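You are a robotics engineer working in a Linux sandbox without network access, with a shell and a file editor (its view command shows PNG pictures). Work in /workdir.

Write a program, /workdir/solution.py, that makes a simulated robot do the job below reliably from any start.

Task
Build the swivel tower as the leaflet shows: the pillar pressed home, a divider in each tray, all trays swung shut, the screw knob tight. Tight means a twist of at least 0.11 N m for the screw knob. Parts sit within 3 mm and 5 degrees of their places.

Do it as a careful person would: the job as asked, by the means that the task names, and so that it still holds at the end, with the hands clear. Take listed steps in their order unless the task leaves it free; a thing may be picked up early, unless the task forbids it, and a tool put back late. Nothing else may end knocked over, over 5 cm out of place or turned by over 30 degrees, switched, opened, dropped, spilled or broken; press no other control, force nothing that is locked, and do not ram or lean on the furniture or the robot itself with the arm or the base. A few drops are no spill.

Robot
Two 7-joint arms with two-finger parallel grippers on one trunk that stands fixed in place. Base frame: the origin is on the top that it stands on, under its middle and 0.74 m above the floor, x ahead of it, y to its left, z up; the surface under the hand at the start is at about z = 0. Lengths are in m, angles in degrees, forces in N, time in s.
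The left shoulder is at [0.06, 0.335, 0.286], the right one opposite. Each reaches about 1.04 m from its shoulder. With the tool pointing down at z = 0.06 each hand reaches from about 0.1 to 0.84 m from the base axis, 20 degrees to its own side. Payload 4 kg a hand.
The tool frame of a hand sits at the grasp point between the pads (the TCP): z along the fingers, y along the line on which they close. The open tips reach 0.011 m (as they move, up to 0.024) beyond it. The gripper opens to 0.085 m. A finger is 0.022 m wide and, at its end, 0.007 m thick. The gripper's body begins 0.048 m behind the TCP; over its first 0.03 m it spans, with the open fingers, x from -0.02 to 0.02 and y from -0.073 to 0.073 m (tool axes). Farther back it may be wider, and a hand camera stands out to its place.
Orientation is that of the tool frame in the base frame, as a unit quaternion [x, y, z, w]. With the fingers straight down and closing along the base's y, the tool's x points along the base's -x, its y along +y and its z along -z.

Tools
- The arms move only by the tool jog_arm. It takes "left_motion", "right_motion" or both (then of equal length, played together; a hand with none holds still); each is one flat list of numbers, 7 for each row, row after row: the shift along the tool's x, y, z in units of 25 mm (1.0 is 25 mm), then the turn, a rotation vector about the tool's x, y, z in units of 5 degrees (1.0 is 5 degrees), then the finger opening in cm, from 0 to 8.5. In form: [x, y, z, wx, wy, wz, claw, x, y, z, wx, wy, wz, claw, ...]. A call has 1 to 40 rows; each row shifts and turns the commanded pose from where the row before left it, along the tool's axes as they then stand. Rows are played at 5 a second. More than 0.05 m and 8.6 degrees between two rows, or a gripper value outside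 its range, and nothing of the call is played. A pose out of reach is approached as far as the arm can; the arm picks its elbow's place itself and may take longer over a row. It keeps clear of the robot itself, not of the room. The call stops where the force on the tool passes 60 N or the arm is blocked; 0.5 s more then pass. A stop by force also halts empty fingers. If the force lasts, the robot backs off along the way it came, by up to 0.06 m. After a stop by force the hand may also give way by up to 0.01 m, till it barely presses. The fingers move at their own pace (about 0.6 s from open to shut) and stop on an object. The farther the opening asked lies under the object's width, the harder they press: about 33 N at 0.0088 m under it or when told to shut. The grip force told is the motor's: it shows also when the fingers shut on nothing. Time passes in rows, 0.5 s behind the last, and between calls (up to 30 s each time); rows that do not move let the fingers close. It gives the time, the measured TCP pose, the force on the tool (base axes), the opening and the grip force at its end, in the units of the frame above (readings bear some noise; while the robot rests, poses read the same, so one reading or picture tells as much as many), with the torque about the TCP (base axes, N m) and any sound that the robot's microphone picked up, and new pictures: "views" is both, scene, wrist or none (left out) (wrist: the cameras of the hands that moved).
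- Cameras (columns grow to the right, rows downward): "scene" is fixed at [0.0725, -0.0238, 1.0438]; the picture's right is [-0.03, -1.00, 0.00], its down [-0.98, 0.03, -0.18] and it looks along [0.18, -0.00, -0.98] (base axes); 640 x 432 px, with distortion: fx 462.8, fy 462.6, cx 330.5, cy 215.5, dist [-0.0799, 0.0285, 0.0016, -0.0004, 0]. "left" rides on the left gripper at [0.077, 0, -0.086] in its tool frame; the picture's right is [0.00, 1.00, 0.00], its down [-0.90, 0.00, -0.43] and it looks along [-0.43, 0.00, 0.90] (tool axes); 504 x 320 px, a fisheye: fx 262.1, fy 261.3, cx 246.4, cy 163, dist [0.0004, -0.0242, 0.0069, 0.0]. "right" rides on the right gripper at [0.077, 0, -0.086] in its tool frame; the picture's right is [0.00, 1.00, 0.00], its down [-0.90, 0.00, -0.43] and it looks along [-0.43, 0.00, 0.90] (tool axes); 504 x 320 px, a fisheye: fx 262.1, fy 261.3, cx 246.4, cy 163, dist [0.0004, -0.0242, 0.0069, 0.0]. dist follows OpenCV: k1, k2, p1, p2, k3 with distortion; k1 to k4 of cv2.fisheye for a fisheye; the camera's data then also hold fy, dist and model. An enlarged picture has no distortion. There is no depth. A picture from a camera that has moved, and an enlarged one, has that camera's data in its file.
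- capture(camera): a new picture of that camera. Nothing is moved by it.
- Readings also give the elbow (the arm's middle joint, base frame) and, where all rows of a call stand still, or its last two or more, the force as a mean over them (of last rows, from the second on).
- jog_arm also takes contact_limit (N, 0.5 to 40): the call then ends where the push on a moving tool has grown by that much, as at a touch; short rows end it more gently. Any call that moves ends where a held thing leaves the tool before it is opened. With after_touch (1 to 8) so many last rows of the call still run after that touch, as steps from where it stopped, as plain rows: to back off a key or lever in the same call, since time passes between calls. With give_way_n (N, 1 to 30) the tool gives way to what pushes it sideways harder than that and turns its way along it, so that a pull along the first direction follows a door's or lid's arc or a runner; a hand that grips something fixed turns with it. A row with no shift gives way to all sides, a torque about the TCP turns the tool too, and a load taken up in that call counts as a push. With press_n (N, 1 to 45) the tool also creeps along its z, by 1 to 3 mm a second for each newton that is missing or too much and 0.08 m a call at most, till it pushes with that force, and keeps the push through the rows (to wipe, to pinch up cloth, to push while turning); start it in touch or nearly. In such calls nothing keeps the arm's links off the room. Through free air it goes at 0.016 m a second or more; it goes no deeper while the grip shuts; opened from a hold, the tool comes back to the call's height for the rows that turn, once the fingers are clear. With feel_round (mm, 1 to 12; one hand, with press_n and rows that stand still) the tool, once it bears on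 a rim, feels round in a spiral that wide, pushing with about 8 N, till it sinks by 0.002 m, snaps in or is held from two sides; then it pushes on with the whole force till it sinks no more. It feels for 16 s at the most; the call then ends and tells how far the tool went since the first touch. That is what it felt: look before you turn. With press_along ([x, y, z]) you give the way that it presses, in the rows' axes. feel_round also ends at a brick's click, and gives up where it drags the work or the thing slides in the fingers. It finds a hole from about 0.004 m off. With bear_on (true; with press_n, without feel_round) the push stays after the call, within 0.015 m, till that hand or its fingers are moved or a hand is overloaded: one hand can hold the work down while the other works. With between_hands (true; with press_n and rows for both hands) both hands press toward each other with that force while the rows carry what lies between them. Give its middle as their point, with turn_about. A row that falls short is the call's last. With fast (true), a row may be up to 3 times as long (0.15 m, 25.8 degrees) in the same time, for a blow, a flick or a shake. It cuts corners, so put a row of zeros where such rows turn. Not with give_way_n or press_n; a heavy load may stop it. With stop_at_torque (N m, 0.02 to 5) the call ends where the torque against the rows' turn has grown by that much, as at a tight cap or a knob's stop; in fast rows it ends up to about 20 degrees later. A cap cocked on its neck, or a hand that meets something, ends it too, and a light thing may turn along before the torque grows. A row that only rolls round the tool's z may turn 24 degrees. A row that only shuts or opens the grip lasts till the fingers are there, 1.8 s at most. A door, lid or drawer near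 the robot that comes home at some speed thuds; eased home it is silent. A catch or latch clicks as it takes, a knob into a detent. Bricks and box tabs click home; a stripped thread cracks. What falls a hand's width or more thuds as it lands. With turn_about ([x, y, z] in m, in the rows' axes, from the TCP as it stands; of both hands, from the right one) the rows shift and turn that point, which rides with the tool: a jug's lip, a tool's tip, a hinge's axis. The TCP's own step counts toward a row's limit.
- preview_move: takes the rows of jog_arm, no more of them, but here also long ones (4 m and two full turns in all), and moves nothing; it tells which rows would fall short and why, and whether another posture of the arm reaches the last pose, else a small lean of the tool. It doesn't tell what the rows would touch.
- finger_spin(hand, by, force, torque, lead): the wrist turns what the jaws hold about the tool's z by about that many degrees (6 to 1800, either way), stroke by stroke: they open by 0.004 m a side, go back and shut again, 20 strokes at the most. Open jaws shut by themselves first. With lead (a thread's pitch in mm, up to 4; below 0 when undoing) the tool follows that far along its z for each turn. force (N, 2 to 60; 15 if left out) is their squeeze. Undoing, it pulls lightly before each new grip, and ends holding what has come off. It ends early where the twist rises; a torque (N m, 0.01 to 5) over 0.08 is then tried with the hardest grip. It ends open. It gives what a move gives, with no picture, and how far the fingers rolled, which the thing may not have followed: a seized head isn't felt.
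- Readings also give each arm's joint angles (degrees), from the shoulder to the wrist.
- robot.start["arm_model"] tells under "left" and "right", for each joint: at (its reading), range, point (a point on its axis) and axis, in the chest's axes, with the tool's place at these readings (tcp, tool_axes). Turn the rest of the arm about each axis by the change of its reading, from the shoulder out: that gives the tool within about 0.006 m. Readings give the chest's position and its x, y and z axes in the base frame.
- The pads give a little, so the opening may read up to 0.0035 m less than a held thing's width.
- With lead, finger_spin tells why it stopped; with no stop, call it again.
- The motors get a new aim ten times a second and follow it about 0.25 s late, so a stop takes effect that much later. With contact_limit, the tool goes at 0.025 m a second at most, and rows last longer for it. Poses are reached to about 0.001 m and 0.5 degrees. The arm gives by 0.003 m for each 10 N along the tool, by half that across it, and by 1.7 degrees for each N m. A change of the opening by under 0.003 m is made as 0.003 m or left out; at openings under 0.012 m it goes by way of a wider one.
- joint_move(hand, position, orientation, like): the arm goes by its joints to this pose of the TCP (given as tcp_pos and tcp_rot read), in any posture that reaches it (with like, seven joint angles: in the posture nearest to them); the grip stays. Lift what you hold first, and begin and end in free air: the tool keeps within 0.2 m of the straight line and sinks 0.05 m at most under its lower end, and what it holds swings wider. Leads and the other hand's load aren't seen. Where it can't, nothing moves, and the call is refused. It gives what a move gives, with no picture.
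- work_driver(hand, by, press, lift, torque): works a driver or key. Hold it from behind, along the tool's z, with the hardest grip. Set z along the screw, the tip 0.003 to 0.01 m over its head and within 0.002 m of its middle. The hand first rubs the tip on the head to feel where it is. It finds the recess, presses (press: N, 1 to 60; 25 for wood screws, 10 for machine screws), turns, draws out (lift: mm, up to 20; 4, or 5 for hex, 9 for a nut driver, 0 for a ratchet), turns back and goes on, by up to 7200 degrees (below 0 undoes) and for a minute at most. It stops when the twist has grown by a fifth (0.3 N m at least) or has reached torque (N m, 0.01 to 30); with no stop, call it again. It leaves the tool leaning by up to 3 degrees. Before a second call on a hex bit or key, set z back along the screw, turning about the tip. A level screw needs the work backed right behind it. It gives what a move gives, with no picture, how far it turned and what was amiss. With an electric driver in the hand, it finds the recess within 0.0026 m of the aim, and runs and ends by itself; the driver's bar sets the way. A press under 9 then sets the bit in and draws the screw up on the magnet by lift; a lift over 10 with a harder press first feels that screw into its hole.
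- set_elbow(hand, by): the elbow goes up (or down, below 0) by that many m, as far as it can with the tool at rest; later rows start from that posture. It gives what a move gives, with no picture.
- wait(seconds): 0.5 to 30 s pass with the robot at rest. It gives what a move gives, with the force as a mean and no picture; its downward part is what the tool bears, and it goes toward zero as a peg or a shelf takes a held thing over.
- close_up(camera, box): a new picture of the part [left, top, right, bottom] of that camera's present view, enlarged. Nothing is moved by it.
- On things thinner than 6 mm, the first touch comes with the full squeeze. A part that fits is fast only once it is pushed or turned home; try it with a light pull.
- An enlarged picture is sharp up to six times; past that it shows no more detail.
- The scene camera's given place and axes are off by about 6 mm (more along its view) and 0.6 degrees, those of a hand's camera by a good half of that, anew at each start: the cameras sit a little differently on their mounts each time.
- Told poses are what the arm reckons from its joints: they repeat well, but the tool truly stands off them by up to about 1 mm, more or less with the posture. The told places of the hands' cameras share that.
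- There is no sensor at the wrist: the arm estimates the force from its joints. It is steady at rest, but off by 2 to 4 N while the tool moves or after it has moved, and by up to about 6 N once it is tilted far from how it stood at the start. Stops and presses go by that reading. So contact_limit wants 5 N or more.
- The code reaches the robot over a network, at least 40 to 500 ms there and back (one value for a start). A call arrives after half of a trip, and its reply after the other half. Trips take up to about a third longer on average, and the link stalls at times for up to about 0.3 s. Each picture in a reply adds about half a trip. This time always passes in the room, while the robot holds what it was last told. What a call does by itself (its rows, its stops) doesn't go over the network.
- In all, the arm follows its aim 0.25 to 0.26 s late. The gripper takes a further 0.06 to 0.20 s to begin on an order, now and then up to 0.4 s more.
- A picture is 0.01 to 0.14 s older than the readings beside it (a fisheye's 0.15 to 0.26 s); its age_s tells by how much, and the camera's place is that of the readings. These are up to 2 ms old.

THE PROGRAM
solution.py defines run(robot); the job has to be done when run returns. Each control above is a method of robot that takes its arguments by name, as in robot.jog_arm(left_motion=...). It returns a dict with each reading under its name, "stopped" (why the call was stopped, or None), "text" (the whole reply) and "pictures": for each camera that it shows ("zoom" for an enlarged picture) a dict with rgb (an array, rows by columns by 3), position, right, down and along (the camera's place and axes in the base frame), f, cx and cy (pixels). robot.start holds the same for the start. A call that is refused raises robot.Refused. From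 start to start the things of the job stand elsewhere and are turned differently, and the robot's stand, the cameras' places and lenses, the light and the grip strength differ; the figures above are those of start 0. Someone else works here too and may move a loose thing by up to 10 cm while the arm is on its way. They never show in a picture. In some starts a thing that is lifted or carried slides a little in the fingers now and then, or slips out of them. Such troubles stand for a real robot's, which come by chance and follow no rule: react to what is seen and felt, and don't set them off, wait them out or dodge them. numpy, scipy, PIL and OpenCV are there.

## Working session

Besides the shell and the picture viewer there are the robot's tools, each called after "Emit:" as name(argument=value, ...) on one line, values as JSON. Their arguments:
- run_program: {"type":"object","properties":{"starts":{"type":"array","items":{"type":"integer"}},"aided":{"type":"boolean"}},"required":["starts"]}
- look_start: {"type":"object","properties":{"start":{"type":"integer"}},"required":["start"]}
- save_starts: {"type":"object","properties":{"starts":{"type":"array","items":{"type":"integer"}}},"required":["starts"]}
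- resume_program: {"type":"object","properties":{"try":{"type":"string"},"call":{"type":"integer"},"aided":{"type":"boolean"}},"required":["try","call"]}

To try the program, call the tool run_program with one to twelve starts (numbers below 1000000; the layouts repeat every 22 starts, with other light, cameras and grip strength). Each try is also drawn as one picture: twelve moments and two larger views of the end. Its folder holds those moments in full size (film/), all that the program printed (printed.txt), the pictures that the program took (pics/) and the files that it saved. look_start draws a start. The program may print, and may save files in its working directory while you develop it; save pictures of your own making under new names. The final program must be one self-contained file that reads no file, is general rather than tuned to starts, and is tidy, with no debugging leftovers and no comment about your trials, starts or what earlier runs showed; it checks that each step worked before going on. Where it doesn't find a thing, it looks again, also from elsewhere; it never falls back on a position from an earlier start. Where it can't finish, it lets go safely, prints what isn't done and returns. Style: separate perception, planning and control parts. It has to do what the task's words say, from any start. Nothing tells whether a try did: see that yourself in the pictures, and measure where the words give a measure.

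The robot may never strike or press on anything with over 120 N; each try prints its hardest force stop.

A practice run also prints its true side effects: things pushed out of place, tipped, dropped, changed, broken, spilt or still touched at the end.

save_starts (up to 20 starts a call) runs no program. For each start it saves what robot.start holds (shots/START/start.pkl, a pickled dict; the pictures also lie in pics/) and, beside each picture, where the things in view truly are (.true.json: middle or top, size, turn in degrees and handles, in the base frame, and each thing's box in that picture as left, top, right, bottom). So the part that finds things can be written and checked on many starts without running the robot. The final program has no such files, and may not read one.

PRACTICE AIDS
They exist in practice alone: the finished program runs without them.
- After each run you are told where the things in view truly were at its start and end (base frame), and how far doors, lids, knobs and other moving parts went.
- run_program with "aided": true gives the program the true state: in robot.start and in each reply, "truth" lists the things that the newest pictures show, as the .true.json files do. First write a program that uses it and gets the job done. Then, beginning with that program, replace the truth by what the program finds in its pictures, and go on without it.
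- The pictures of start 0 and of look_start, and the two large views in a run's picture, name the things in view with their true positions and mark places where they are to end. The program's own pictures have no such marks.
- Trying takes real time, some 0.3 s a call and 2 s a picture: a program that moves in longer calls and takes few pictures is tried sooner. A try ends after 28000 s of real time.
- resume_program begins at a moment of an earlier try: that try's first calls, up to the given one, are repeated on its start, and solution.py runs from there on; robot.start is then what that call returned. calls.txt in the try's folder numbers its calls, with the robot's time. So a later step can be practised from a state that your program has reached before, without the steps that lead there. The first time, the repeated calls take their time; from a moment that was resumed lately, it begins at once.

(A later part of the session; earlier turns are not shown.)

```bash
cd /workdir && cat src/30_perception*
```

```text
# ======================================================================================
# Perception
# ======================================================================================

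@dataclass(eq=False)
class Body:
    """A shape at a pose; fits move it along and about the axes of `pivot`, a pose within it."""
    shape: Shape
    pose: np.ndarray
    pivot: np.ndarray = field(default_factory=shift)

    @property
    def frame(self):
        return self.pose @ self.pivot

    def step(self, change):
        self.pose = self.frame @ nudge(change) @ inv(self.pivot)

    def solids(self):
        return [solid.moved(self.pose) for solid in self.shape.solids]

    def skin(self):
        return place(self.pose, self.shape.skin())


def assembly(shown, hidden=()):
    """One shape made of several bodies; the hidden ones add no outlines."""
    return Shape([], [solid for body in (*shown, *hidden) for solid in body.solids()],
                 [Piece(body.shape, body.pose) for body in shown])


class Mount:
    """How a camera truly sits against its told place, and how well that is known."""

    def __init__(self, place_doubt, angle_doubt):
        self.error = np.eye(4)
        self.weight = np.diag(np.repeat([place_doubt, np.radians(angle_doubt)], 3) ** -2.0)

    def pin(self, point, off):
        """Notes that a known point, given in the camera's frame, is seen `off` from its place."""
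        self.error = self.error @ shift(*-off)
        lever = np.c_[np.eye(3), np.cross(np.eye(3), point).T]
        self.weight = self.weight + lever.T @ lever / (0.15 * MM) ** 2


def told_pose(picture):
    """The pose of the camera that took a picture: x to the right, y down, z along the view."""
    pose = shift(*picture["position"])
    pose[:3, :3] = Rotation.from_matrix(
        np.array([picture[axis] for axis in ("right", "down", "along")]).T).as_matrix()
    return pose


class Camera:
    """The lens of a picture at a told pose; `cover` holds the solids of the hand that carries it."""

    def __init__(self, picture, told, mount, cover):
        self.picture, self.told, self.mount, self.cover = picture, told, mount, cover
        self.size = np.array(picture["rgb"].shape[1::-1])

    @property
    def pose(self):
        return self.told @ self.mount.error

    def project(self, points):
        """The pixels of points, and whether they lie in the picture."""
        picture, pose = self.picture, self.pose
        p = (points - pose[:3, 3]) @ pose[:3, :3]
        flat = p[..., :2] / np.maximum(p[..., 2:], 1e-3)
        square = (flat ** 2).sum(-1, keepdims=True) + 1e-12
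        if picture.get("model") == "fisheye":
            angle = np.arctan(np.sqrt(square))
            bend = np.polyval([*picture["dist"][::-1], 1], angle ** 2)
            flat = flat * angle * bend / np.sqrt(square)
        elif picture.get("dist") is not None:
            k1, k2, p1, p2, k3 = picture["dist"]
            flat = (flat * (np.polyval([k3, k2, k1, 1], square) + 2 * flat @ [[p2], [p1]])
                    + square * [p2, p1])
        focal = [picture["f"], picture.get("fy", picture["f"])]
        pixels = flat * focal + [picture["cx"], picture["cy"]]
        inside = (pixels > 2).all(-1) & (pixels < self.size - 3).all(-1) & (square[..., 0] < 3.2)
        return pixels, inside

    def visible(self, points, solids=()):
        seen, eye = self.project(points)[1], self.pose[:3, 3]
        for solid in [*self.cover, *solids]:
            seen &= ~solid.hides(eye, points)
        return seen


class View(Camera):
    """A camera with the picture that it took."""

    def __init__(self, picture, mount, cover=()):
        super().__init__(picture, told_pose(picture), mount, cover)
        rgb = cv2.GaussianBlur(picture["rgb"].astype(np.float32), (0, 0), 0.6)
        self.colours = np.dstack([rgb, rgb.min(2)])

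    def read(self, pixels):
        """Red, green, blue and whiteness at a two-dimensional array of pixels."""
        return cv2.remap(self.colours, pixels.astype(np.float32), None, cv2.INTER_LINEAR,
                         borderMode=cv2.BORDER_REPLICATE)

    def colour(self, points, solids=()):
        """The median colour of the points in sight, or None if most are hidden."""
        seen = self.visible(points, solids)
        if seen.mean() < 0.5:
            return None
        return np.median(self.read(self.project(points[seen])[0][None])[0, :, :3], axis=0)


class EdgeTrace:
    """The edges that a view shows across the visible samples of a body's outline."""
    STEP = 0.5

    def __init__(self, body, view, solids):
        self.view, self.body = view, body
        eye = place(inv(body.pose), view.pose[:3, 3])
        samples = body.shape.samples(eye)
        points = place(body.pose, samples[:, :3])
        seen = view.visible(points, [*solids, *body.solids()])
        along = samples[:, 3:6] @ body.pose[:3, :3].T
        pixels = view.project(points)[0]
        slope = np.stack([view.project(points + 1e-5 * axis)[0] - pixels
                          for axis in np.eye(3)], -1) / 1e-5
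        tangent = np.einsum("nij,nj->ni", slope, along)
        seen &= norm(tangent, axis=1) > 0.2 * norm(slope[:, 0], axis=1)
        self.total, self.count = len(samples), int(seen.sum())
        self.local, self.white = samples[seen, :3], samples[seen, 6]
        self.points, self.pixels, self.tangent = points[seen], pixels[seen], unit(tangent[seen])
        self.normal = self.tangent[:, ::-1] * [-1, 1]
        self.pull = np.einsum("ni,nij->nj", self.normal, slope[seen])

    def response(self, pose):
        """How far each edge moves, in pixels, per step of whatever has that pose."""
        pull = self.pull @ pose[:3, :3]
        return np.c_[pull, np.cross(place(inv(pose), self.points), pull)]

    def scan(self, reach):
        """Finds the edges within `reach` pixels: their offsets and strengths."""
        ticks = np.arange(-np.ceil(reach / self.STEP) - 3, np.ceil(reach / self.STEP) + 4)
        across = self.pixels[:, None] + (ticks * self.STEP)[:, None] * self.normal[:, None]
        left, middle, right = (self.view.read(across + side * self.tangent[:, None])
                               for side in (-1, 0, 1))
        colour = (left + middle + right) / 3
        rise = colour[:, 2:] - colour[:, :-2]
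        slant = norm((right - left)[:, 1:-1, :3], axis=2) / 2 / np.sqrt(3)
        size = np.where(self.white[:, None] == 0, norm(rise[..., :3], axis=2) / np.sqrt(3),
                        np.maximum(rise[..., 3] * -self.white[:, None], 0))
        before, peak, after = size[:, :-2], size[:, 1:-1], size[:, 2:]
        contrast = peak / (colour[:, 2:-2, :3].mean(2) + 25)
        strength = contrast ** 2 / (contrast ** 2 + 0.05 ** 2)
        strength *= peak ** 2 / (peak ** 2 + (2 * slant[:, 1:-1]) ** 2 + 1e-6)
        self.strength = np.where((peak > before) & (peak >= after), strength, 0)
        bend = np.minimum(before - 2 * peak + after, -1e-6)
        self.offset = (ticks[2:-2] + np.clip((before - after) / (2 * bend), -1, 1)) * self.STEP

    def nearest(self, blur):
        """For each sample, the offset and the weight of the likeliest edge."""
        weight = self.strength * np.exp(-0.5 * (self.offset / blur[:, None]) ** 2)
        best = np.arange(self.count), weight.argmax(1)
        return self.offset[best], weight[best]

    def blur(self, doubt):
        """A doubt in metres as pixels."""
        return np.hypot(norm(self.pull, axis=1) * doubt, 0.6)

    def votes(self, steps, doubt):
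        """The support of the edges for each of some small steps of the body."""
        moves = self.response(self.body.frame) @ steps.T
        self.scan(min(abs(moves).max(), 80) + 1)
        sigma = np.median(self.blur(doubt)) / self.STEP
        spread = cv2.GaussianBlur(self.strength.astype(np.float32), (2 * int(3 * sigma) + 1, 1),
                                  sigma) * sigma * np.sqrt(2 * np.pi)
        width = spread.shape[1]
        index = np.clip(np.rint(moves / self.STEP).astype(int) + width // 2, 0, width - 1)
        return np.take_along_axis(np.minimum(spread, 1), index, 1).sum(0)


def traces_of(body, views, solids):
    traces = (EdgeTrace(body, view, solids) for view in views)
    return [trace for trace in traces if trace.count >= 6]


def in_metres(six):
    """Three lengths in millimetres and three angles in degrees as metres and radians."""
    return np.array(six, float) * np.repeat([MM, np.pi / 180], 3)


def search(body, views, span, solids=(), ticks=15):
    """Moves a body to the best place on a grid of steps within `span` (mm and degrees)."""
    span = in_metres(span)
    axes = [np.linspace(-s, s, ticks) if s else [0] for s in span]
    steps = np.array(list(itertools.product(*axes)))
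    doubt = max(span[:3].max(), 0.04 * span[3:].max()) / (ticks - 1)
    traces = traces_of(body, views, solids)
    if traces:
        votes = sum(trace.votes(steps, doubt) for trace in traces)
        votes *= 1 - 0.03 * ((steps / np.maximum(span, 1e-9)) ** 2).sum(1)
        body.step(steps[votes.argmax()])


def refine(bodies, views, freedom, solids=(), mounts=(), doubts=(1.0, 0.6, 0.4, 0.25)):
    """Fits bodies to the edges next to their outlines, and with them the given mounts.

    `freedom` tells how far a body may be off along and about its axes (mm and degrees).
    """
    size = 6 * (len(bodies) + len(mounts))
    stiffness = np.diag(np.maximum(in_metres(freedom), 1e-7) ** -2.0)
    starts = [body.frame for body in bodies] + [mount.error for mount in mounts]
    priors = [stiffness] * len(bodies) + [mount.weight for mount in mounts]
    for doubt in doubts:
        matrix, vector = np.zeros((size, size)), np.zeros(size)
        now = [body.frame for body in bodies] + [mount.error for mount in mounts]
        for k, prior in enumerate(priors):
            matrix[6 * k:6 * k + 6, 6 * k:6 * k + 6] = prior
            vector[6 * k:6 * k + 6] = prior @ step_between(now[k], starts[k])
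        for k, body in enumerate(bodies):
            others = [s for other in bodies if other is not body for s in other.solids()]
            for trace in traces_of(body, views, [*solids, *others]):
                blur = trace.blur(doubt * MM)
                trace.scan(2.5 * blur.max())
                offset, weight = trace.nearest(blur)
                rows = np.zeros((trace.count, size))
                rows[:, 6 * k:6 * k + 6] = trace.response(body.frame)
                if trace.view.mount in mounts:
                    m = 6 * (len(bodies) + mounts.index(trace.view.mount))
                    rows[:, m:m + 6] = -trace.response(trace.view.pose)
                weight = weight / trace.blur(0.3 * MM) ** 2
                matrix += rows.T @ (rows * weight[:, None])
                vector += rows.T @ (offset * weight)
        step = np.linalg.solve(matrix, vector).reshape(-1, 6)
        for body, change in zip(bodies, step):
            body.step(change)
        for mount, change in zip(mounts, step[len(bodies):]):
            mount.error = mount.error @ nudge(change)


def support(body, view, solids=()):
    """The share of a body's visible outline that lies on edges, and the share that is visible."""
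    trace = EdgeTrace(body, view, solids)
    if trace.count < 6:
        return 0.0, 0.0
    blur = trace.blur(0.4 * MM)
    trace.scan(2 * blur.max())
    return trace.nearest(blur)[1].mean(), trace.count / trace.total


def agreement(body, views, solids=(), least_seen=0.4):
    """The mean support of the three best views that show enough of a body."""
    found = [support(body, view, solids) for view in views]
    shares = [share for share, seen in found if seen > least_seen]
    return np.mean(sorted(shares)[-3:]) if shares else 0.0


def hue_of(body, views, samples):
    """The hue and the saturation at some samples of a body, from all views that show them."""
    colours = [view.colour(place(body.pose, samples[:, :3])) for view in views]
    colours = [colour / (colour.max() + 10) for colour in colours if colour is not None]
    if not colours:
        return 0.0, 0.0
    hue, saturation, _ = colorsys.rgb_to_hsv(*np.median(colours, axis=0))
    return 360 * hue, saturation


def match_flute(divider, view, solids, span):
    """Moves a divider within `span` (mm and degrees) to where its flute shows best.

    Gives how plainly the flute shows there, from 0 to 1.
    """
    light, dark = flute()[:, :3], flute(-1.2)[:, :3]
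    crests = (abs(light[:, 1]) > 0.7 * MM) & view.visible(place(divider.pose, light), solids)
    if crests.sum() < 12:
        return 0.0
    axes = [np.linspace(-s, s, 2 * int(np.ceil(s / tick)) + 1)
            for s, tick in zip(span, (1, 0.6, 1, 1, 2, 0.8))]
    steps = in_metres(list(itertools.product(*axes)))[:, None]
    shades = []
    for points in (light, dark):
        points = place(inv(divider.pivot), points[crests])
        moved = place(divider.frame, points + steps[..., :3] + np.cross(steps[..., 3:], points))
        shades.append(np.log(view.read(view.project(moved)[0])[..., :3].mean(2) + 4))
    scores = np.tanh((shades[0] - shades[1]) / 0.4).mean(1)
    far = ((steps[:, 0] / (in_metres(span) + 1e-9)) ** 2).sum(1)
    best = np.argmax(scores - 0.02 * far - 0.08 * (abs(steps[:, 0, 4]) > 1e-6))
    divider.step(steps[best, 0])
    return scores[best]


class Plan:
    """The directions of the edges that some views show, laid out on a level plane."""
    CELL = 2 * MM

    def __init__(self, views, height, region, solids=()):
        self.corner, far = np.array(region, float)
        coarse = np.ceil((far - self.corner) / (4 * self.CELL)).astype(int)
        x, y = (self.corner[k] + (4 * np.arange(coarse[k]) + 1.5) * self.CELL for k in (0, 1))
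        points = np.dstack([*np.meshgrid(x, y), np.full(coarse[::-1], height)])
        total, self.field = 1e-3, 0
        for view in views:
            pixels = view.project(points)[0]
            detail = np.minimum(*(norm(np.gradient(pixels, axis=k), axis=2) for k in (0, 1))) / 4
            weight = view.visible(points, solids) * np.minimum(detail, 1.3) ** 3
            weight = cv2.resize(cv2.erode(weight, None), None, fx=4, fy=4)[..., None]
            colour = view.read(cv2.resize(pixels, None, fx=4, fy=4))[..., :3]
            colour = cv2.GaussianBlur(np.log(colour + 20), (0, 0), 0.6)
            dx, dy = (cv2.Sobel(colour, -1, *order, scale=0.125) for order in ((1, 0), (0, 1)))
            xx, yy, xy = (cv2.transform(product, np.ones((1, 3)) / 3)
                          for product in (dx * dx, dy * dy, dx * dy))
            self.field += weight * np.dstack([yy - xx, -2 * xy]) / (xx + yy + 0.03 ** 2)[..., None]
            total += weight
        self.field = (self.field / total).astype(np.float32)

    def template(self, outline, yaw):
        """The cells of a turned outline and the directions expected there."""
        cells = np.rint(place(turn_z(yaw), outline[:, :3])[:, :2] / self.CELL).astype(int)
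        x, y = place(turn_z(yaw), outline[:, 3:6]).T[:2]
        return cells, np.c_[x * x - y * y, 2 * x * y] / len(outline)

    def match(self, outline, yaw):
        """How well a turned outline fits at each cell."""
        cells, directions = self.template(outline, yaw)
        half = abs(cells).max()
        kernel = np.zeros((2 * half + 1, 2 * half + 1, 2), np.float32)
        np.add.at(kernel, (cells[:, 1] + half, cells[:, 0] + half), directions)
        return sum(cv2.filter2D(self.field[..., k], -1, kernel[..., k],
                                borderType=cv2.BORDER_CONSTANT) for k in (0, 1))

    def peaks(self, outline, yaws, count):
        """The poses at which an outline fits best, the best first."""
        scores = np.array([self.match(outline, yaw) for yaw in yaws])
        best = scores.max(0)
        rows, columns = np.nonzero((best == cv2.dilate(best, np.ones((15, 15)))) & (best > 0.15))
        order = np.argsort(-best[rows, columns])[:count]
        return [shift(*self.corner + np.array([c, r]) * self.CELL)
                @ turn_z(yaws[scores[:, r, c].argmax()])
                for r, c in zip(rows[order], columns[order])]

    def heading(self, outline, pose):
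        """The pose, turned on the spot to where an outline fits best."""
        centre = np.rint((pose[:2, 3] - self.corner) / self.CELL).astype(int)

        def score(yaw):
            cells, directions = self.template(outline, yaw)
            column, row = np.clip(cells + centre, 0, np.array(self.field.shape[1::-1]) - 1).T
            return (self.field[row, column] * directions).sum()

        return shift(*pose[:3, 3]) @ turn_z(max(range(0, 360, 3), key=score))


class Finder:
    """Finds the parts that stand on the table, within a region that some views show."""

    def __init__(self, views, region, solids=()):
        self.views, self.region, self.solids, self.plans = views, region, list(solids), {}

    def plan(self, height):
        if height not in self.plans:
            self.plans[height] = Plan(self.views, height * MM, self.region, self.solids)
        return self.plans[height]

    def settle(self, shape, pose, turning=4):
        """A body fitted on the table near a pose, and how well the views agree with it."""
        body = Body(shape, pose)
        views = sorted((view for view in self.views if view.visible(pose[None, :3, 3]).all()),
                       key=lambda view: norm(view.pose[:3, 3] - pose[:3, 3])
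                       / view.picture["f"])[:4] or self.views
        search(body, views, (3, 3, 0, 0, 0, turning), self.solids, ticks=7)
        refine([body], views, (3, 3, 0, 0, 0, turning), self.solids, doubts=(0.8, 0.5, 0.3))
        return agreement(body, views, self.solids, 0.25), body

    @staticmethod
    def best(found, least):
        score, body = max(found, key=lambda item: item[0], default=(0, None))
        return body if score >= least else None

    def rims(self):
        return [Body(RIM, pose) for pose in self.plan(24).peaks(TRAY_RIM, [0], 5)]

    def find(self, name):
        """A part by its name, or None."""
        if name in TRAY_HUES:
            return self.best([(score, body) for score, body, colour in self.trays
                              if colour == name], 0.33)
        return {"foot": self.foot, "rack": self.rack, "pillar": self.pillar, "lid": self.lid,
                "knob": self.knob}[name]()

    def trays(self):
        """What may be trays, each with its score and its name by its colour."""
        plan, found = self.plan(24), []
        for pose in plan.peaks(TRAY_RIM, [0], 9):
            score, body = self.settle(TRAY, plan.heading(TRAY_SLEEVE, pose))
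            hue, saturation = hue_of(body, self.views, arc(18, 3))
            name = min(TRAY_HUES, key=lambda name: abs(wrap(TRAY_HUES[name] - hue)))
            if saturation > 0.2:
                found.append((score, body, name))
        return found

    def lid(self):
        plan = self.plan(6)
        poses = [plan.heading(np.vstack(LID.edges[:-1]), pose)
                 for pose in plan.peaks(arc(42, 7), [0], 9)]
        found = [self.settle(LID, pose) for pose in poses]
        return self.best([(score, body) for score, body in found
                          if 15 < hue_of(body, self.views, arc(26, 7))[0] < 50], 0.55)

    def foot(self, shape=FOOT):
        square = rectangle(125, 125, 15, corner=14.5)
        centre = shift(*-np.array(FOOT_MIDDLE) * MM)
        return self.best([self.settle(shape, pose @ turn_z(quarter) @ centre)
                          for pose in self.plan(15).peaks(square, range(0, 90, 5), 3)
                          for quarter in range(0, 360, 90)], 0.5)

    def rack(self):
        return self.best([self.settle(RACK, pose)
                          for pose in self.plan(28).peaks(SLOT_LINES, range(0, 180, 6), 4)], 0.45)

    def pillar(self):
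        """The pillar on its stand; the pose is that of the stand."""
        shape = assembly([Body(STAND, shift()), Body(PILLAR, shift(z=STAND_TOP))])
        return self.best([self.settle(shape, pose, 8)
                          for pose in self.plan(6).peaks(STAND_OUTLINE, range(0, 90, 10), 8)], 0.35)

    def knob(self):
        found = []
        for pose in self.plan(15).peaks(arc(14, 15, spacing=2), [0], 10):
            score, body = self.settle(KNOB, pose, 0)
            hue, saturation = hue_of(body, self.views, arc(10, 19, spacing=2))
            if 0.1 < saturation < 0.7:
                found.append((score * np.exp(-(wrap(hue - 5) / 24) ** 4), body))
        return self.best(found, 0.3)


class Scene:
    """Where the things of the job are: loose ones on the table, built ones on the foot."""

    def __init__(self):
        self.foot = None      # the pose of the tower
        self.fixed = {}       # the stand and the rack
        self.loose = {}
        self.built = {}       # with poses in the tower's frame, in the order of building

    def tower(self, but=None, bare=False):
        """The foot with what is built on it, as one body; a bare one shows foot and pillar only."""
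        parts = [body for name, body in self.built.items() if name != but]
        layers = [body for body in parts if body.shape in (TRAY, LID) and not bare]
        shown = [Body(FOOT, shift()), *(body for body in parts if body.shape is PILLAR)]
        shown += layers[-1:]
        return Body(assembly(shown, [body for body in parts if body not in shown]), self.foot)

    def refit(self, views, solids, pivot):
        """Fits the tower closely at a point, then its top tray; gives the views' agreement."""
        base, solids = self.tower(bare=True), solids + self.on_table()
        base.pose, base.pivot = levelled(self.foot), shift(*pivot)
        refine([base], views, (2, 2, 1, 0.25, 0.25, 2), solids, doubts=(1, 0.6, 0.4, 0.25, 0.2))
        self.foot = levelled(base.frame, base.frame[2, 3]) @ inv(base.pivot)
        name = self.open_tray()
        if name:
            noted = self.built[name].pose
            tray = Body(TRAY, self.foot @ swung(yaw_of(noted), noted[2, 3]), ROD)
            others = solids + self.tower(name).solids()
            search(tray, views, (0, 0, 0, 0, 0, 6), others, ticks=25)
            refine([tray], views[-1:], (0.7, 0.7, 0.5, 0, 0, 2), others)
            self.built[name].pose = levelled(inv(self.foot) @ tray.pose, noted[2, 3])
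        return agreement(base, views, solids, 0.1)

    def seat(self, step):
        """Where a part belongs; a divider goes where its tray has swung to."""
        if step.kind.shape is DIVIDER:
            return self.foot @ self.built[self.open_tray()].pose @ shift(z=TRAY_FLOOR)
        return self.foot @ step.seat

    def on_table(self, but=None):
        """The solids of all that is not in the tower."""
        bodies = [body for name, body in {**self.fixed, **self.loose}.items() if name != but]
        return [solid for body in bodies for solid in body.solids()]

    def solids(self, but=None, but_built=None):
        tower = [] if self.foot is None else self.tower(but_built).solids()
        return self.on_table(but) + tower

    def open_tray(self):
        """The name of the top tray, unless there is none or the lid is on it."""
        layers = [name for name, body in self.built.items() if body.shape in (TRAY, LID)]
        return layers[-1] if layers and layers[-1] in TRAY_HUES else None

    def set_rack(self, rack, names):
        """Notes the rack, with its y toward the stand, and the named dividers in its slots."""
        toward = place(inv(rack.pose), self.fixed["stand"].pose[:3, 3])
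        rack.pose = rack.pose @ turn_z(0 if toward[1] > 0 else 180)
        self.fixed["rack"] = rack
        for slot, name in enumerate(names):
            self.loose[name] = Body(DIVIDER, rack.pose @ shift(0, (2 - slot) * SLOT_PITCH, SLOT_FLOOR))

    def bench(self):
        """The frame of the work place: at the stand, and turned like the rack."""
        return shift(*self.fixed["stand"].pose[:3, 3]) @ turn_z(yaw_of(self.fixed["rack"].pose))


def calibrate_on_pads(pictures, eye, mount, gap):
    """Pins a hand camera's mount by where its pictures show the pads; `eye` is its told pose."""
    views = [View(picture, mount) for picture in pictures]
    for view in views:
        view.told = eye
    pads = Body(pad_outline(gap), shift())
    search(pads, views, (9, 9, 9, 0, 0, 0), ticks=19)
    refine([pads], views, (3, 3, 3, 0.3, 0.3, 0.3))
    if agreement(pads, views) > 0.5:
        mount.pin(inv(eye)[:3, 3], pads.pose[:3, 3] @ eye[:3, :3])


def fit_on_table(body, views, solids, span=6, turning=4):
    """Fits a body that stands level within `span` mm of its pose; gives the views' agreement."""
    search(body, views, (span, span, 0, 0, 0, turning), solids, ticks=13)
    refine([body], views, (3, 3, 0.5, 0.2, 0.2, turning), solids)
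    return agreement(body, views, solids, 0.12)


def fit_turnable(body, views, solids):
    """Fits a tray or the lid, whose round middle matches at any turn."""
    fit_on_table(body, views, solids, 7, 0)
    ears = Shape(body.shape.edges[1:], body.shape.solids)
    turned = [Body(ears, body.pose @ turn_z(angle)) for angle in (0, -12, 12, -24, 24)]
    best = max(turned, key=lambda guess: fit_on_table(guess, views, solids, 0, 7))
    body.pose = body.pose @ turn_z(yaw_of(inv(body.pose) @ best.pose))
    refine([body], views, (3, 3, 0.5, 0.2, 0.2, 4), solids)
    return min(agreement(body, views, solids, 0.12),
               agreement(Body(ears, body.pose), views, solids, 0.12) + 0.1)


def fit_in_tower(body, views, solids):
    """Fits a part that may sit a little high, askew or turned on the tower."""
    turning = 8 if body.shape in (TRAY, LID) else 0
    search(body, views, (3, 3, 3, 0, 0, turning), solids, ticks=7)
    refine([body], views, (2, 2, 1.5, 2, 2, turning), solids, doubts=(1.5, 1, 0.7, 0.4, 0.25))
    return agreement(body, views, solids, 0.1)


def fit_divider(body, view, solids, span):
    """Fits a divider within `span` (mm and degrees) of its pose; tells whether it is there."""
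    match_flute(body, view, solids, span)
    freedom = np.minimum(np.add(span, (0, 0, 0, 0, 0, 0.5)), (1, 0.7, 1, 0, 0.15, 0.8))
    refine([body], [view], freedom, solids, doubts=(0.5, 0.35, 0.25, 0.15, 0.15))
    return match_flute(body, view, solids, (0,) * 6) > 0.35


def fit_in_hand(body, view):
    """Fits a part whose pivot lies between the pads, where it may have slid and swung."""
    if body.shape is DIVIDER:
        return fit_divider(body, view, [], (6, 2.4, 4, 0, 10, 0))
    search(body, [view], (0, 2.4, 0, 0, 0, 3), ticks=13)
    search(body, [view], (5, 0, 3, 0, 6, 0), ticks=17)
    refine([body], [view], (2, 0.8, 1.5, 1, 2.5, 2), doubts=(1.0, 0.7, 0.5, 0.3, 0.2))
    return agreement(body, [view], [], 0.08) > 0.4
```

```bash
cd /workdir && cat src/40_planning*
```

```text
# ======================================================================================
# Planning
# ======================================================================================

@dataclass(eq=False)
class Kind:
    """A kind of part: its shape and the ways to hold it."""
    shape: Shape
    width: float             # the opening that holds it
    opening: float           # the opening that goes round it
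    grips: list              # (tool pose in the part's frame, cost)
    turns: tuple = (0,)      # turns about its z that leave it the same
    stands: bool = True      # whether it can be set down on the table
    spins: bool = False      # whether the tool must lie along its axis to fit it
    leeway: float = 2.5 * MM  # how far from its seat it may be seen to sit


@dataclass
class Step:
    """A step of the leaflet: a part, its seat in the tower, and the height where it enters."""
    name: str
    kind: Kind
    seat: np.ndarray
    entry: float

    @property
    def lift(self):
        """How far above its seat the part is clear of the tower."""
        return self.entry - self.seat[2, 3] + 7 * MM


def grip(point, yaw, lean, depth, width):
    """A tool pose whose pads close on `point` (mm), the tips `depth` mm beyond it."""
    return (shift(*np.array(point) * MM) @ turn_z(yaw) @ turn_y(lean)
            @ shift(z=finger_reach(width) - depth * MM) @ DOWN)


def round_grips(height, depth, width, leans):
    """Grips from all sides on something round that stands on the part's axis."""
    return [(grip((0, 0, height), yaw, lean, depth, width), abs(lean) / 25)
            for yaw in range(0, 360, 15) for lean in leans]


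def wall_grips():
    """Grips on a tray's wall, between its sleeve, ribs and handle."""
    return [(turn_z(angle - 90) @ grip((0, 39.4, 17), yaw, lean, 7, 4.5 * MM), abs(lean) / 25)
            for angle in (-62, -45, -30, 32, 50, 130, 148, 210, 225, 242)
            for yaw in (0, 180) for lean in (0, 12, -12, 24, -24, 35, -35)]


def divider_grips():
    """Grips on a divider's top edge; those that lean keep the knuckles off the rod."""
    ways = ((0, 11.5, 0), (16, 11.5, 6), (13, 11.8, 12), (10, 12.7, 17), (6, 14, 24), (0, 15, 30))
    return [(grip((side * offset, 0, height), yaw, side * yaw_sign * lean, 0, 3 * MM),
             lean / 40 + offset / 40)
            for offset, height, lean in ways for side in (1, -1)
            for yaw, yaw_sign in ((0, 1), (180, -1))]


ANY_TURN = tuple(range(0, 360, 15))
PILLAR_KIND = Kind(PILLAR, 16 * MM, 40 * MM, round_grips(103, 12, 16 * MM, (0, 15, -15, 28, -28)),
                   ANY_TURN, stands=False, leeway=8 * MM)
TRAY_KIND = Kind(TRAY, 4.5 * MM, 18 * MM, wall_grips(), leeway=5 * MM)
DIVIDER_KIND = Kind(DIVIDER, 3 * MM, 14 * MM, divider_grips(), (0, 180), stands=False)
LID_KIND = Kind(LID, 17 * MM, 36 * MM, round_grips(18, 8, 17 * MM, (0,))
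                + round_grips(19, 4, 17 * MM, (18, -18, 32, -32)))
KNOB_KIND = Kind(KNOB, 28 * MM, 44 * MM, round_grips(15, 7, 28 * MM, (0,))
                 + round_grips(15, 5, 28 * MM, (18, -18, 33, -33, 45, -45)), ANY_TURN, spins=True)


def leaflet():
    """The steps of the leaflet, in their order."""
    steps = [Step("pillar", PILLAR_KIND, PEG @ shift(z=FOOT_TOP), PEG_TOP)]
    for level, tray in enumerate(TRAY_HUES):
        base = FOOT_TOP + level * TRAY_HEIGHT
        steps += [Step(tray, TRAY_KIND, shift(z=base), STUD_TOP),
                  Step(f"divider of the {tray}", DIVIDER_KIND, shift(z=base + TRAY_FLOOR),
                       base + TRAY_HEIGHT)]
    return steps + [Step("lid", LID_KIND, shift(z=LID_SEAT), STUD_TOP),
                    Step("knob", KNOB_KIND, ROD @ shift(z=KNOB_SEAT), STUD_TOP)]


class Chain:
    """The kinematics of one arm."""
    WRIST = 0.3095
    LEAST_ROOM = np.radians([5, 4, 5, 3, 5, 3, 6])    # what each joint keeps from its ends

    def __init__(self, model, chest):
        self.zero, self.limits = np.radians(model["at"]), np.radians(model["range"])
        self.points = place(chest, model["point"])
        self.axes = unit(np.array(model["axis"]) @ chest[:3, :3].T)
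        tool = shift(*model["tcp"])
        tool[:3, :3] = Rotation.from_matrix(np.array(model["tool_axes"]).T).as_matrix()
        self.tool = chest @ tool
        self.base, self.shoulder = shift(*self.points[0, :2]), self.points[1]
        self.upper = norm(self.points[3] - self.points[1])
        self.fore = norm(self.points[5] - self.points[3])

    def forward(self, joints):
        """The tool's pose, the Jacobian and the elbow's place."""
        rotation, offset, points, axes = np.eye(3), np.zeros(3), [], []
        for point, axis, angle in zip(self.points, self.axes, joints - self.zero):
            points.append(rotation @ point + offset)
            axes.append(rotation @ axis)
            rotation = rotation @ cv2.Rodrigues(axis * angle)[0]
            offset = points[-1] - rotation @ point
        pose = shift(*offset)
        pose[:3, :3] = rotation
        pose = pose @ self.tool
        return pose, np.c_[np.cross(axes, pose[:3, 3] - points), axes].T, points[3]

    def solve(self, joints, pose, free=1.0, rounds=6):
        """The nearest joints that reach a pose, moving only the free ones, and the elbow's place."""
        for _ in range(rounds):
            now, jacobian, elbow = self.forward(joints)
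            jacobian = jacobian * free
            turned = cv2.Rodrigues(pose[:3, :3] @ now[:3, :3].T)[0].ravel()
            error = np.r_[pose[:3, 3] - now[:3, 3], turned]
            step = jacobian.T @ np.linalg.solve(jacobian @ jacobian.T + 1e-5 * np.eye(6), error)
            joints = joints + step / max(1, 2 * abs(step).max())
            if norm(error) < 0.01:
                return joints, elbow
        return None, None

    def follow(self, joints, poses):
        """The joints along a path, moved as little as can be, as the arm does it.

        Returns the last joints and the elbow's places, or None if a joint nears its end.
        """
        least, elbows = np.minimum(self.LEAST_ROOM, self.room(joints) - 0.01), []
        for pose in poses:
            joints, elbow = self.solve(joints, pose)
            if joints is None or (self.room(joints) < least).any():
                return None
            elbows.append(elbow)
        return joints, np.array(elbows)

    def natural(self, pose, swivel):
        """The joints that reach a pose with the elbow up and the third at `swivel`, or None."""
        joints = np.radians([0, 15, swivel, 90, 0, 75, 0])
        have, want = (complex(*(self.wrist(tool) - self.shoulder)[:2])
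                      for tool in (self.forward(joints)[0], pose))
        joints[0] = np.angle(want / have) * np.sign(self.axes[0, 2])
        tool, jacobian, _ = self.forward(joints)
        joints[6] = np.radians(yaw_of(inv(tool) @ pose)) * np.sign(jacobian[3:, 6] @ tool[:3, 2])
        joints = self.solve(joints, pose, np.arange(7) != 2, 20)[0]
        if joints is None:
            return None
        joints = np.radians(wrap(np.degrees(joints)))
        return joints if (self.room(joints) > self.LEAST_ROOM).all() else None

    def room(self, joints):
        return np.minimum(joints - self.limits[:, 0], self.limits[:, 1] - joints)

    def wrist(self, pose):
        return pose[:3, 3] - self.WRIST * pose[:3, 2]

    def roll(self, pose):
        """About the angle of the last joint for a pose: 180 with the camera toward the base."""
        out = self.wrist(pose) - self.shoulder
        side = unit(np.cross([0, 0, 1], out))
        return np.degrees(np.arctan2(side @ -pose[:3, 0], -side @ pose[:3, 1]))

    def upright(self, point, roll):
        """The pose that points straight down at a point with the given roll."""
        pose = shift(*point) @ DOWN
        return pose @ turn_z(roll - self.roll(pose))

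    def is_easy(self, joints):
        """Whether the elbow is still near its highest place and the shoulder is not wound up."""
        pose, _, elbow = self.forward(joints)
        out = unit(self.wrist(pose) - self.shoulder)
        aside = unit(np.cross([0, 0, 1], out)) @ (elbow - self.shoulder)
        return abs(aside) < 0.17 and abs(joints[2]) < np.radians(80)

    def strain(self, pose):
        """How awkward a pose is with the elbow up: 0 is easy, inf is out of reach."""
        out = self.wrist(pose) - self.shoulder
        length = norm(out)
        if not 0.252 < length < self.upper + self.fore - 0.018:
            return np.inf
        along = (length ** 2 + self.upper ** 2 - self.fore ** 2) / (2 * length)
        up = unit(np.cross(out, np.cross([0, 0, 1], out)))
        forearm = out * (1 - along / length) - up * np.sqrt(self.upper ** 2 - along ** 2)
        bend = np.degrees(np.arccos(np.clip(unit(forearm) @ pose[:3, 2], -1, 1)))
        over = np.maximum([(0.29 - length) / 0.04, (length - 0.66) / 0.05, (bend - 98) / 12,
                           (32 - bend) / 14, (abs(self.roll(pose)) - 140) / 25], 0)
        return np.inf if bend > 113 else float((over ** 2).sum())

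    def balls(self, poses, elbows):
        """Balls (x, y, z, radius) that hold the arm and its hand at each pose of a path."""
        poses, share = np.array(poses), np.linspace(0.2, 1, 5)[:, None, None]
        wrists = poses[:, :3, 3] - self.WRIST * poses[:, :3, 2]
        links = np.vstack([self.shoulder + share * (elbows - self.shoulder),
                           elbows + share * (wrists - elbows)]).reshape(-1, 3)
        hand = np.vstack([place(pose, HAND_BALLS[:, :3]) for pose in poses])
        return np.vstack([np.c_[links, np.full(len(links), 0.05)],
                          np.c_[hand, np.tile(HAND_BALLS[:, 3], len(poses))]])


HAND_BALLS = np.array([(0, 0, -250, 50), (0, 0, -195, 48), (0, 0, -135, 45), (55, 22, -158, 35),
                       (55, -22, -158, 35), (80, 0, -105, 27), (-38, 0, -105, 28), (0, 0, -80, 35),
                       (0, 48, -68, 28), (0, -48, -68, 28), (0, 0, -30, 32), (0, 0, 5, 22)]) * MM


def ball_gap(first, second):
    return (cdist(first[:, :3], second[:, :3]) - first[:, 3:] - second[:, 3]).min()


def glide(start, end, step=0.048, angle=8.3, extra_roll=0, pivot=None):
    """Poses from one pose to another: in a straight line, or in an arc round `pivot`."""
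    axis = np.cross(start[:3, 2], end[:3, 2])
    swing = unit(axis) * np.arctan2(norm(axis), start[:3, 2] @ end[:3, 2])
    roll = yaw_of(inv(turn(swing) @ start) @ end) + extra_roll
    a, b = start[:3, 3], end[:3, 3]
    length = norm(b - a)
    if pivot is not None:
        first, last = complex(*a[:2] - pivot), complex(*b[:2] - pivot)
        length = np.hypot(abs(np.log(last / first)) * max(abs(first), abs(last)), b[2] - a[2])
    count = int(np.ceil(max(1, length / step, np.hypot(roll, np.degrees(norm(swing))) / angle)))
    poses = []
    for t in np.arange(1, count + 1) / count:
        pose = turn(swing * t) @ start @ turn_z(roll * t)
        pose[:3, 3] = a + (b - a) * t
        if pivot is not None:
            spot = first * (last / first) ** t
            pose[:2, 3] = pivot + [spot.real, spot.imag]
        poses.append(pose)
    return poses


def raised(pose, height):
    """The pose, lifted to at least that height."""
    return shift(z=max(height - pose[2, 3], 0)) @ pose


def climb(start, end):
    """The poses straight up or down from one pose to another; none if they are the same."""
    return glide(start, end) if abs(end[2, 3] - start[2, 3]) > 1e-6 else []


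@dataclass
class Route:
    """A way for an arm, the joints at its end and the room that it sweeps.

    A leg is a list of poses for the tool, or one pose with the joints to swing to.
    """
    legs: list
    joints: np.ndarray
    balls: np.ndarray

    def __add__(self, later):
        return Route(self.legs + later.legs, later.joints, np.vstack([self.balls, later.balls]))


@dataclass
class Site:
    """Where a part is taken or put, what stands round it, and from how far above it is reached."""
    pose: np.ndarray
    things: list
    above: float
    crowding: dict = field(default_factory=dict)


@dataclass
class Transfer:
    """A way to carry a part: which arm holds it how, and the pose that it is put to."""
    side: str
    grip: np.ndarray
    target: np.ndarray
    cost: float
    balls: np.ndarray = None


def robot_solids(chains):
    """The fixed parts of the robot: the arms' bases and the camera pole."""
    solids = [cylinder(55, (0, 80)), box((-110, 75), (-30, 30), (0, 125)),
              cylinder(20, (0, 1000)).moved(shift(0.02) @ turn_y(-13))]
    for chain in chains.values():
        solids += [cylinder(50, (0, 200)).moved(chain.base),
                   cylinder(72, (200, 350)).moved(chain.base)]
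    return solids


def bench_solids(bench):
    """What surrounds the work place, in the frame of the pillar's stand with the rack at -y.

    The leaflets lean behind stand and rack, a neighbour's things lie beyond the rack, and
    walls close the bench at the back and at its other end.
    """
    slope = shift(0.058) @ turn_y(36)
    solids = [box((0, 150), span, (0, 335)).moved(slope) for span in ((-178, 258), (-790, -350))]
    solids += [box((-230, 60), (-700, -290), (0, 80)), cylinder(24, (0, 46), (-80, 345)),
               box((-250, 250), (430, 800), (0, 40)), box((290, 400), (-1500, 1500), (0, 2000)),
               box((-1000, 400), (800, 900), (0, 2000))]
    return [solid.moved(bench) for solid in solids]


class Planner:
    """Chooses arms, grips and routes that keep clear of everything known."""
    HOVER, HEADROOM = 0.06, 0.21

    def __init__(self, chains):
        self.chains, self.robot, self.bench = chains, robot_solids(chains), []
        self.skins = {}
        self.neighbour = {side: cylinder(60, (200, 720)).moved(chains[other].base)
                          for side, other in itertools.permutations(chains)}

    def skin(self, gap):
        """Points on the fingers and on the rest of the hand."""
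        if gap not in self.skins:
            self.skins[gap] = [np.vstack([solid.surface(spacing) for solid in solids(gap)])
                               for solids, spacing in ((finger_solids, 7 * MM),
                                                       (hand_solids, 12 * MM))]
        return self.skins[gap]

    def crowding(self, pose, gap, things):
        """How near the hand comes to things at a pose: 0 is free, inf is too near."""
        fingers, hand = (place(pose, points) for points in self.skin(gap))
        balls = place(pose, HAND_BALLS[:, :3])

        def near(solids):
            return [s for s in solids if (s.distance(balls) - HAND_BALLS[:, 3]).min() < 0.045]

        things, fixed = near(things), near(self.robot + self.bench)
        spare = min(clearance(fingers, things) * 4 - 6 * MM, clearance(hand, things) - 4 * MM,
                    clearance(np.vstack([fingers, hand]), fixed) - 8 * MM, hand[:, 2].min() - 0.015)
        return np.inf if spare < 0 else 1.5 * max(1 - spare / 0.012, 0) ** 2

    def sweep(self, side, poses, elbows):
        """The balls that an arm sweeps, or None if it would meet the bench or the other arm."""
        balls = self.chains[side].balls(poses, np.array(elbows))
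        links = balls[:-len(HAND_BALLS) * len(poses)]
        hit = any((solid.distance(links[:, :3]) < links[:, 3]).any() for solid in self.bench)
        hit |= (self.neighbour[side].distance(balls[:, :3]) < balls[:, 3] + 0.005).any()
        return None if hit else balls

    def trace(self, side, joints, poses):
        """The route along given poses, or None if the arm cannot follow them."""
        if not poses:
            return Route([], joints, np.empty((0, 4)))
        followed = self.chains[side].follow(joints, poses)
        balls = self.sweep(side, poses, followed[1]) if followed else None
        return None if balls is None else Route([(poses, None)], followed[0], balls)

    def route(self, side, joints, start, end, things, load=(), dip=0.0, fussy=False):
        """A route up, across and down, from whose end the tool can sink by `dip` and rise again.

        `load` holds points of a carried part in the tool frame.  A fussy route must leave the
        arm in a good posture.
        """
        body = np.vstack([HAND_BALLS, *(np.r_[point, 0] for point in load)])
        fixed = self.bench + self.robot

        def gaps(poses, solids):
            centres = np.stack([place(pose, body[:, :3]) for pose in poses])
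            return np.array([(solid.distance(centres) - body[:, 3]).min() for solid in solids])

        allowed = gaps([start, end], fixed) - 4 * MM

        def clear(poses, margin):
            least = np.r_[np.minimum(allowed, margin), [margin] * len(things)]
            return (gaps(poses, fixed + things) > least).all()

        low = shift(z=-dip) @ end
        onward = climb(end, low) + climb(low, raised(end, self.HEADROOM if dip else 0))
        glides, spare = itertools.tee(self.glides(side, joints, start, end, clear))
        easy = (route for route in glides if self.chains[side].is_easy(route.joints))
        swings = self.swings(side, joints, start, end, clear)
        routes = itertools.chain(easy, swings, () if fussy else spare)
        return next((route for route in routes if self.trace(side, route.joints, onward)), None)

    def glides(self, side, joints, start, end, clear):
        """The lowest clear routes in rows: a straight one, and one round the shoulder."""
        chain = self.chains[side]
        roll = 360 * round((chain.roll(end) - chain.roll(start) - yaw_of(inv(start) @ end)) / 360)
        for pivot in (None, chain.shoulder[:2]):
            for height in np.arange(min(start[2, 3], end[2, 3]), 0.45, 0.02):
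                up, over = raised(start, height), raised(end, height)
                if clear([up, *glide(up, over, 0.02, 12, roll, pivot)], 0.015):
                    poses = (climb(start, up) + glide(up, over, extra_roll=roll, pivot=pivot)
                             + climb(over, end))
                    route = self.trace(side, joints, poses)
                    if route:
                        yield route
                    break

    def swings(self, side, joints, start, end, clear):
        """Clear routes that cross over by the joints, into the posture with the elbow up."""
        chain = self.chains[side]
        heights = np.arange(min(start[2, 3], end[2, 3]), 0.45, 0.03)
        for swivel in (0, 35, -35):
            for height in heights[heights > 0.11]:
                up, over = raised(start, height), raised(end, height)
                goal = chain.natural(over, swivel)
                first = goal is not None and self.trace(side, joints, climb(start, up))
                last = first and self.trace(side, goal, climb(over, end))
                if not last:
                    continue
                poses, _, elbows = zip(*map(chain.forward, np.linspace(first.joints, goal, 24)))
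                balls = self.sweep(side, poses, elbows)
                if balls is not None and balls[:, 2].min() > 0.08 and clear(poses, 0.035):
                    yield first + Route([(over, goal)], goal, balls) + last
                    break

    def parking(self, side, joints, start, things, wanted, taken):
        """A route that leaves the room that is `wanted` and keeps out of the room that is `taken`."""
        chain, outward = self.chains[side], 1 if side == "left" else -1
        roll = np.clip(chain.roll(start), -120, 120)
        for margin, out, angle in itertools.product((0.12, 0.06, 0.02, 0), (0.38, 0.5),
                                                    range(-20, 121, 20)):
            point = place(chain.base @ turn_z(outward * angle), (out, 0, 0.32))
            end = chain.upright(point, roll)
            if ball_gap(np.c_[place(end, HAND_BALLS[:, :3]), HAND_BALLS[:, 3]], wanted) < margin:
                continue
            route = self.route(side, joints, start, end, things)
            if (route and ball_gap(chain.balls([end], chain.forward(route.joints)[2][None]), wanted)
                    > margin and ball_gap(route.balls, taken) > -0.01):
                return route
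        return None

    def choices(self, kind, source, target, arms, grips):
        """All transfers whose two ends are in reach and clear, the cheapest first."""
        choices = []
        for (side, (_, now)), (held, cost) in itertools.product(arms.items(), grips):
            chain, pick = self.chains[side], source.pose @ held
            cost += self.effort(side, source, pick, kind.opening)
            cost += abs(chain.roll(pick) - chain.roll(now)) / 600
            for angle in kind.turns if cost < np.inf else ():
                put = target.pose @ turn_z(angle) @ held
                total = cost + self.effort(side, target, put, kind.opening)
                if total < np.inf:
                    total += abs(chain.roll(put) - chain.roll(pick)) / 600
                    choices.append(Transfer(side, held, target.pose @ turn_z(angle), total))
        return sorted(choices, key=lambda choice: choice.cost)

    def effort(self, side, site, pose, opening):
        """How hard it is for an arm to work at a pose: 0 is easy, inf is impossible."""
        chain = self.chains[side]
        strain, room = chain.strain(pose), self.neighbour[side].distance(chain.wrist(pose))
        if strain == np.inf or room < 0.06:
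            return np.inf
        strain += max((0.16 - room) / 0.05, 0) ** 2
        key = tuple(np.rint(pose[:3].ravel() * 1000).astype(int))
        if key not in site.crowding:
            site.crowding[key] = self.crowding(pose, opening, site.things)
        return strain + site.crowding[key]

    def rehearse(self, kind, source, target, choice, arms):
        """Whether the arm can make a transfer from where it is; notes the room that it needs."""
        side, (joints, pose), balls = choice.side, arms[choice.side], []
        load = place(inv(choice.grip), kind.shape.skin())
        for site, part, carried in ((source, source.pose, ()), (target, choice.target, load)):
            low = part @ choice.grip
            high = shift(z=site.above) @ low
            over = self.route(side, joints, pose, high, source.things, carried, site.above, True)
            dip = over and self.trace(side, over.joints, climb(high, low) + climb(low, high))
            if not dip:
                return False
            joints, pose = dip.joints, high
            balls += [over.balls, dip.balls]
        choice.balls = np.vstack(balls)
        return True

    def transfer(self, kind, source, target, arms, grips):
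        """The cheapest transfer that an arm can follow, or None."""
        choices, tried = self.choices(kind, source, target, arms, grips), []
        for choice in choices:
            pick = source.pose @ choice.grip
            alike = sum(side == choice.side and norm(pose - pick) < 0.3 for side, pose in tried)
            if alike < 2 and len(tried) < 16:
                if self.rehearse(kind, source, target, choice, arms):
                    return choice
                tried.append((choice.side, pick))
        return None

    def relay(self, kind, source, target, arms, grips, bench):
        """A transfer to a free spot on the table from which another leads to the target."""
        spots = [bench @ shift(x, y) for x in np.arange(-0.36, -0.02, 0.03)
                 for y in np.arange(-0.2, 0.36, 0.03)]
        ring = arc(np.ptp(kind.shape.skin()[:, :2], axis=0).max() / 2 / MM + 10, 10, spacing=10)
        spots = [spot for spot in spots if clearance(place(spot, np.vstack([ring, ring / 2])[:, :3]),
                                                     source.things + self.robot + self.bench) > 0.005]

        def ease(spot):
            return sum(min(chain.strain(chain.upright(place(spot, (0, 0, 0.03)), 0)), 3)
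                       for chain in self.chains.values())

        ways, chosen = [], []
        for spot in sorted(spots, key=ease):
            if len(chosen) < 5 and all(apart(spot, other) > 0.07 for other in chosen):
                chosen.append(spot)
        for spot in chosen:
            for angle in (0, 90, 180, 270) if kind.turns == (0,) else (0,):
                stop = Site(spot @ turn_z(angle), source.things, self.HOVER)
                first = self.choices(kind, source, stop, arms, kind.grips)
                second = first and self.choices(kind, stop, target, arms, grips)
                if second:
                    ways.append((first[0].cost + second[0].cost, stop))
        for cost, stop in sorted(ways, key=lambda way: way[0]):
            choice = self.transfer(kind, source, stop, arms, kind.grips)
            if choice:
                return cost, choice
        return np.inf, None
```

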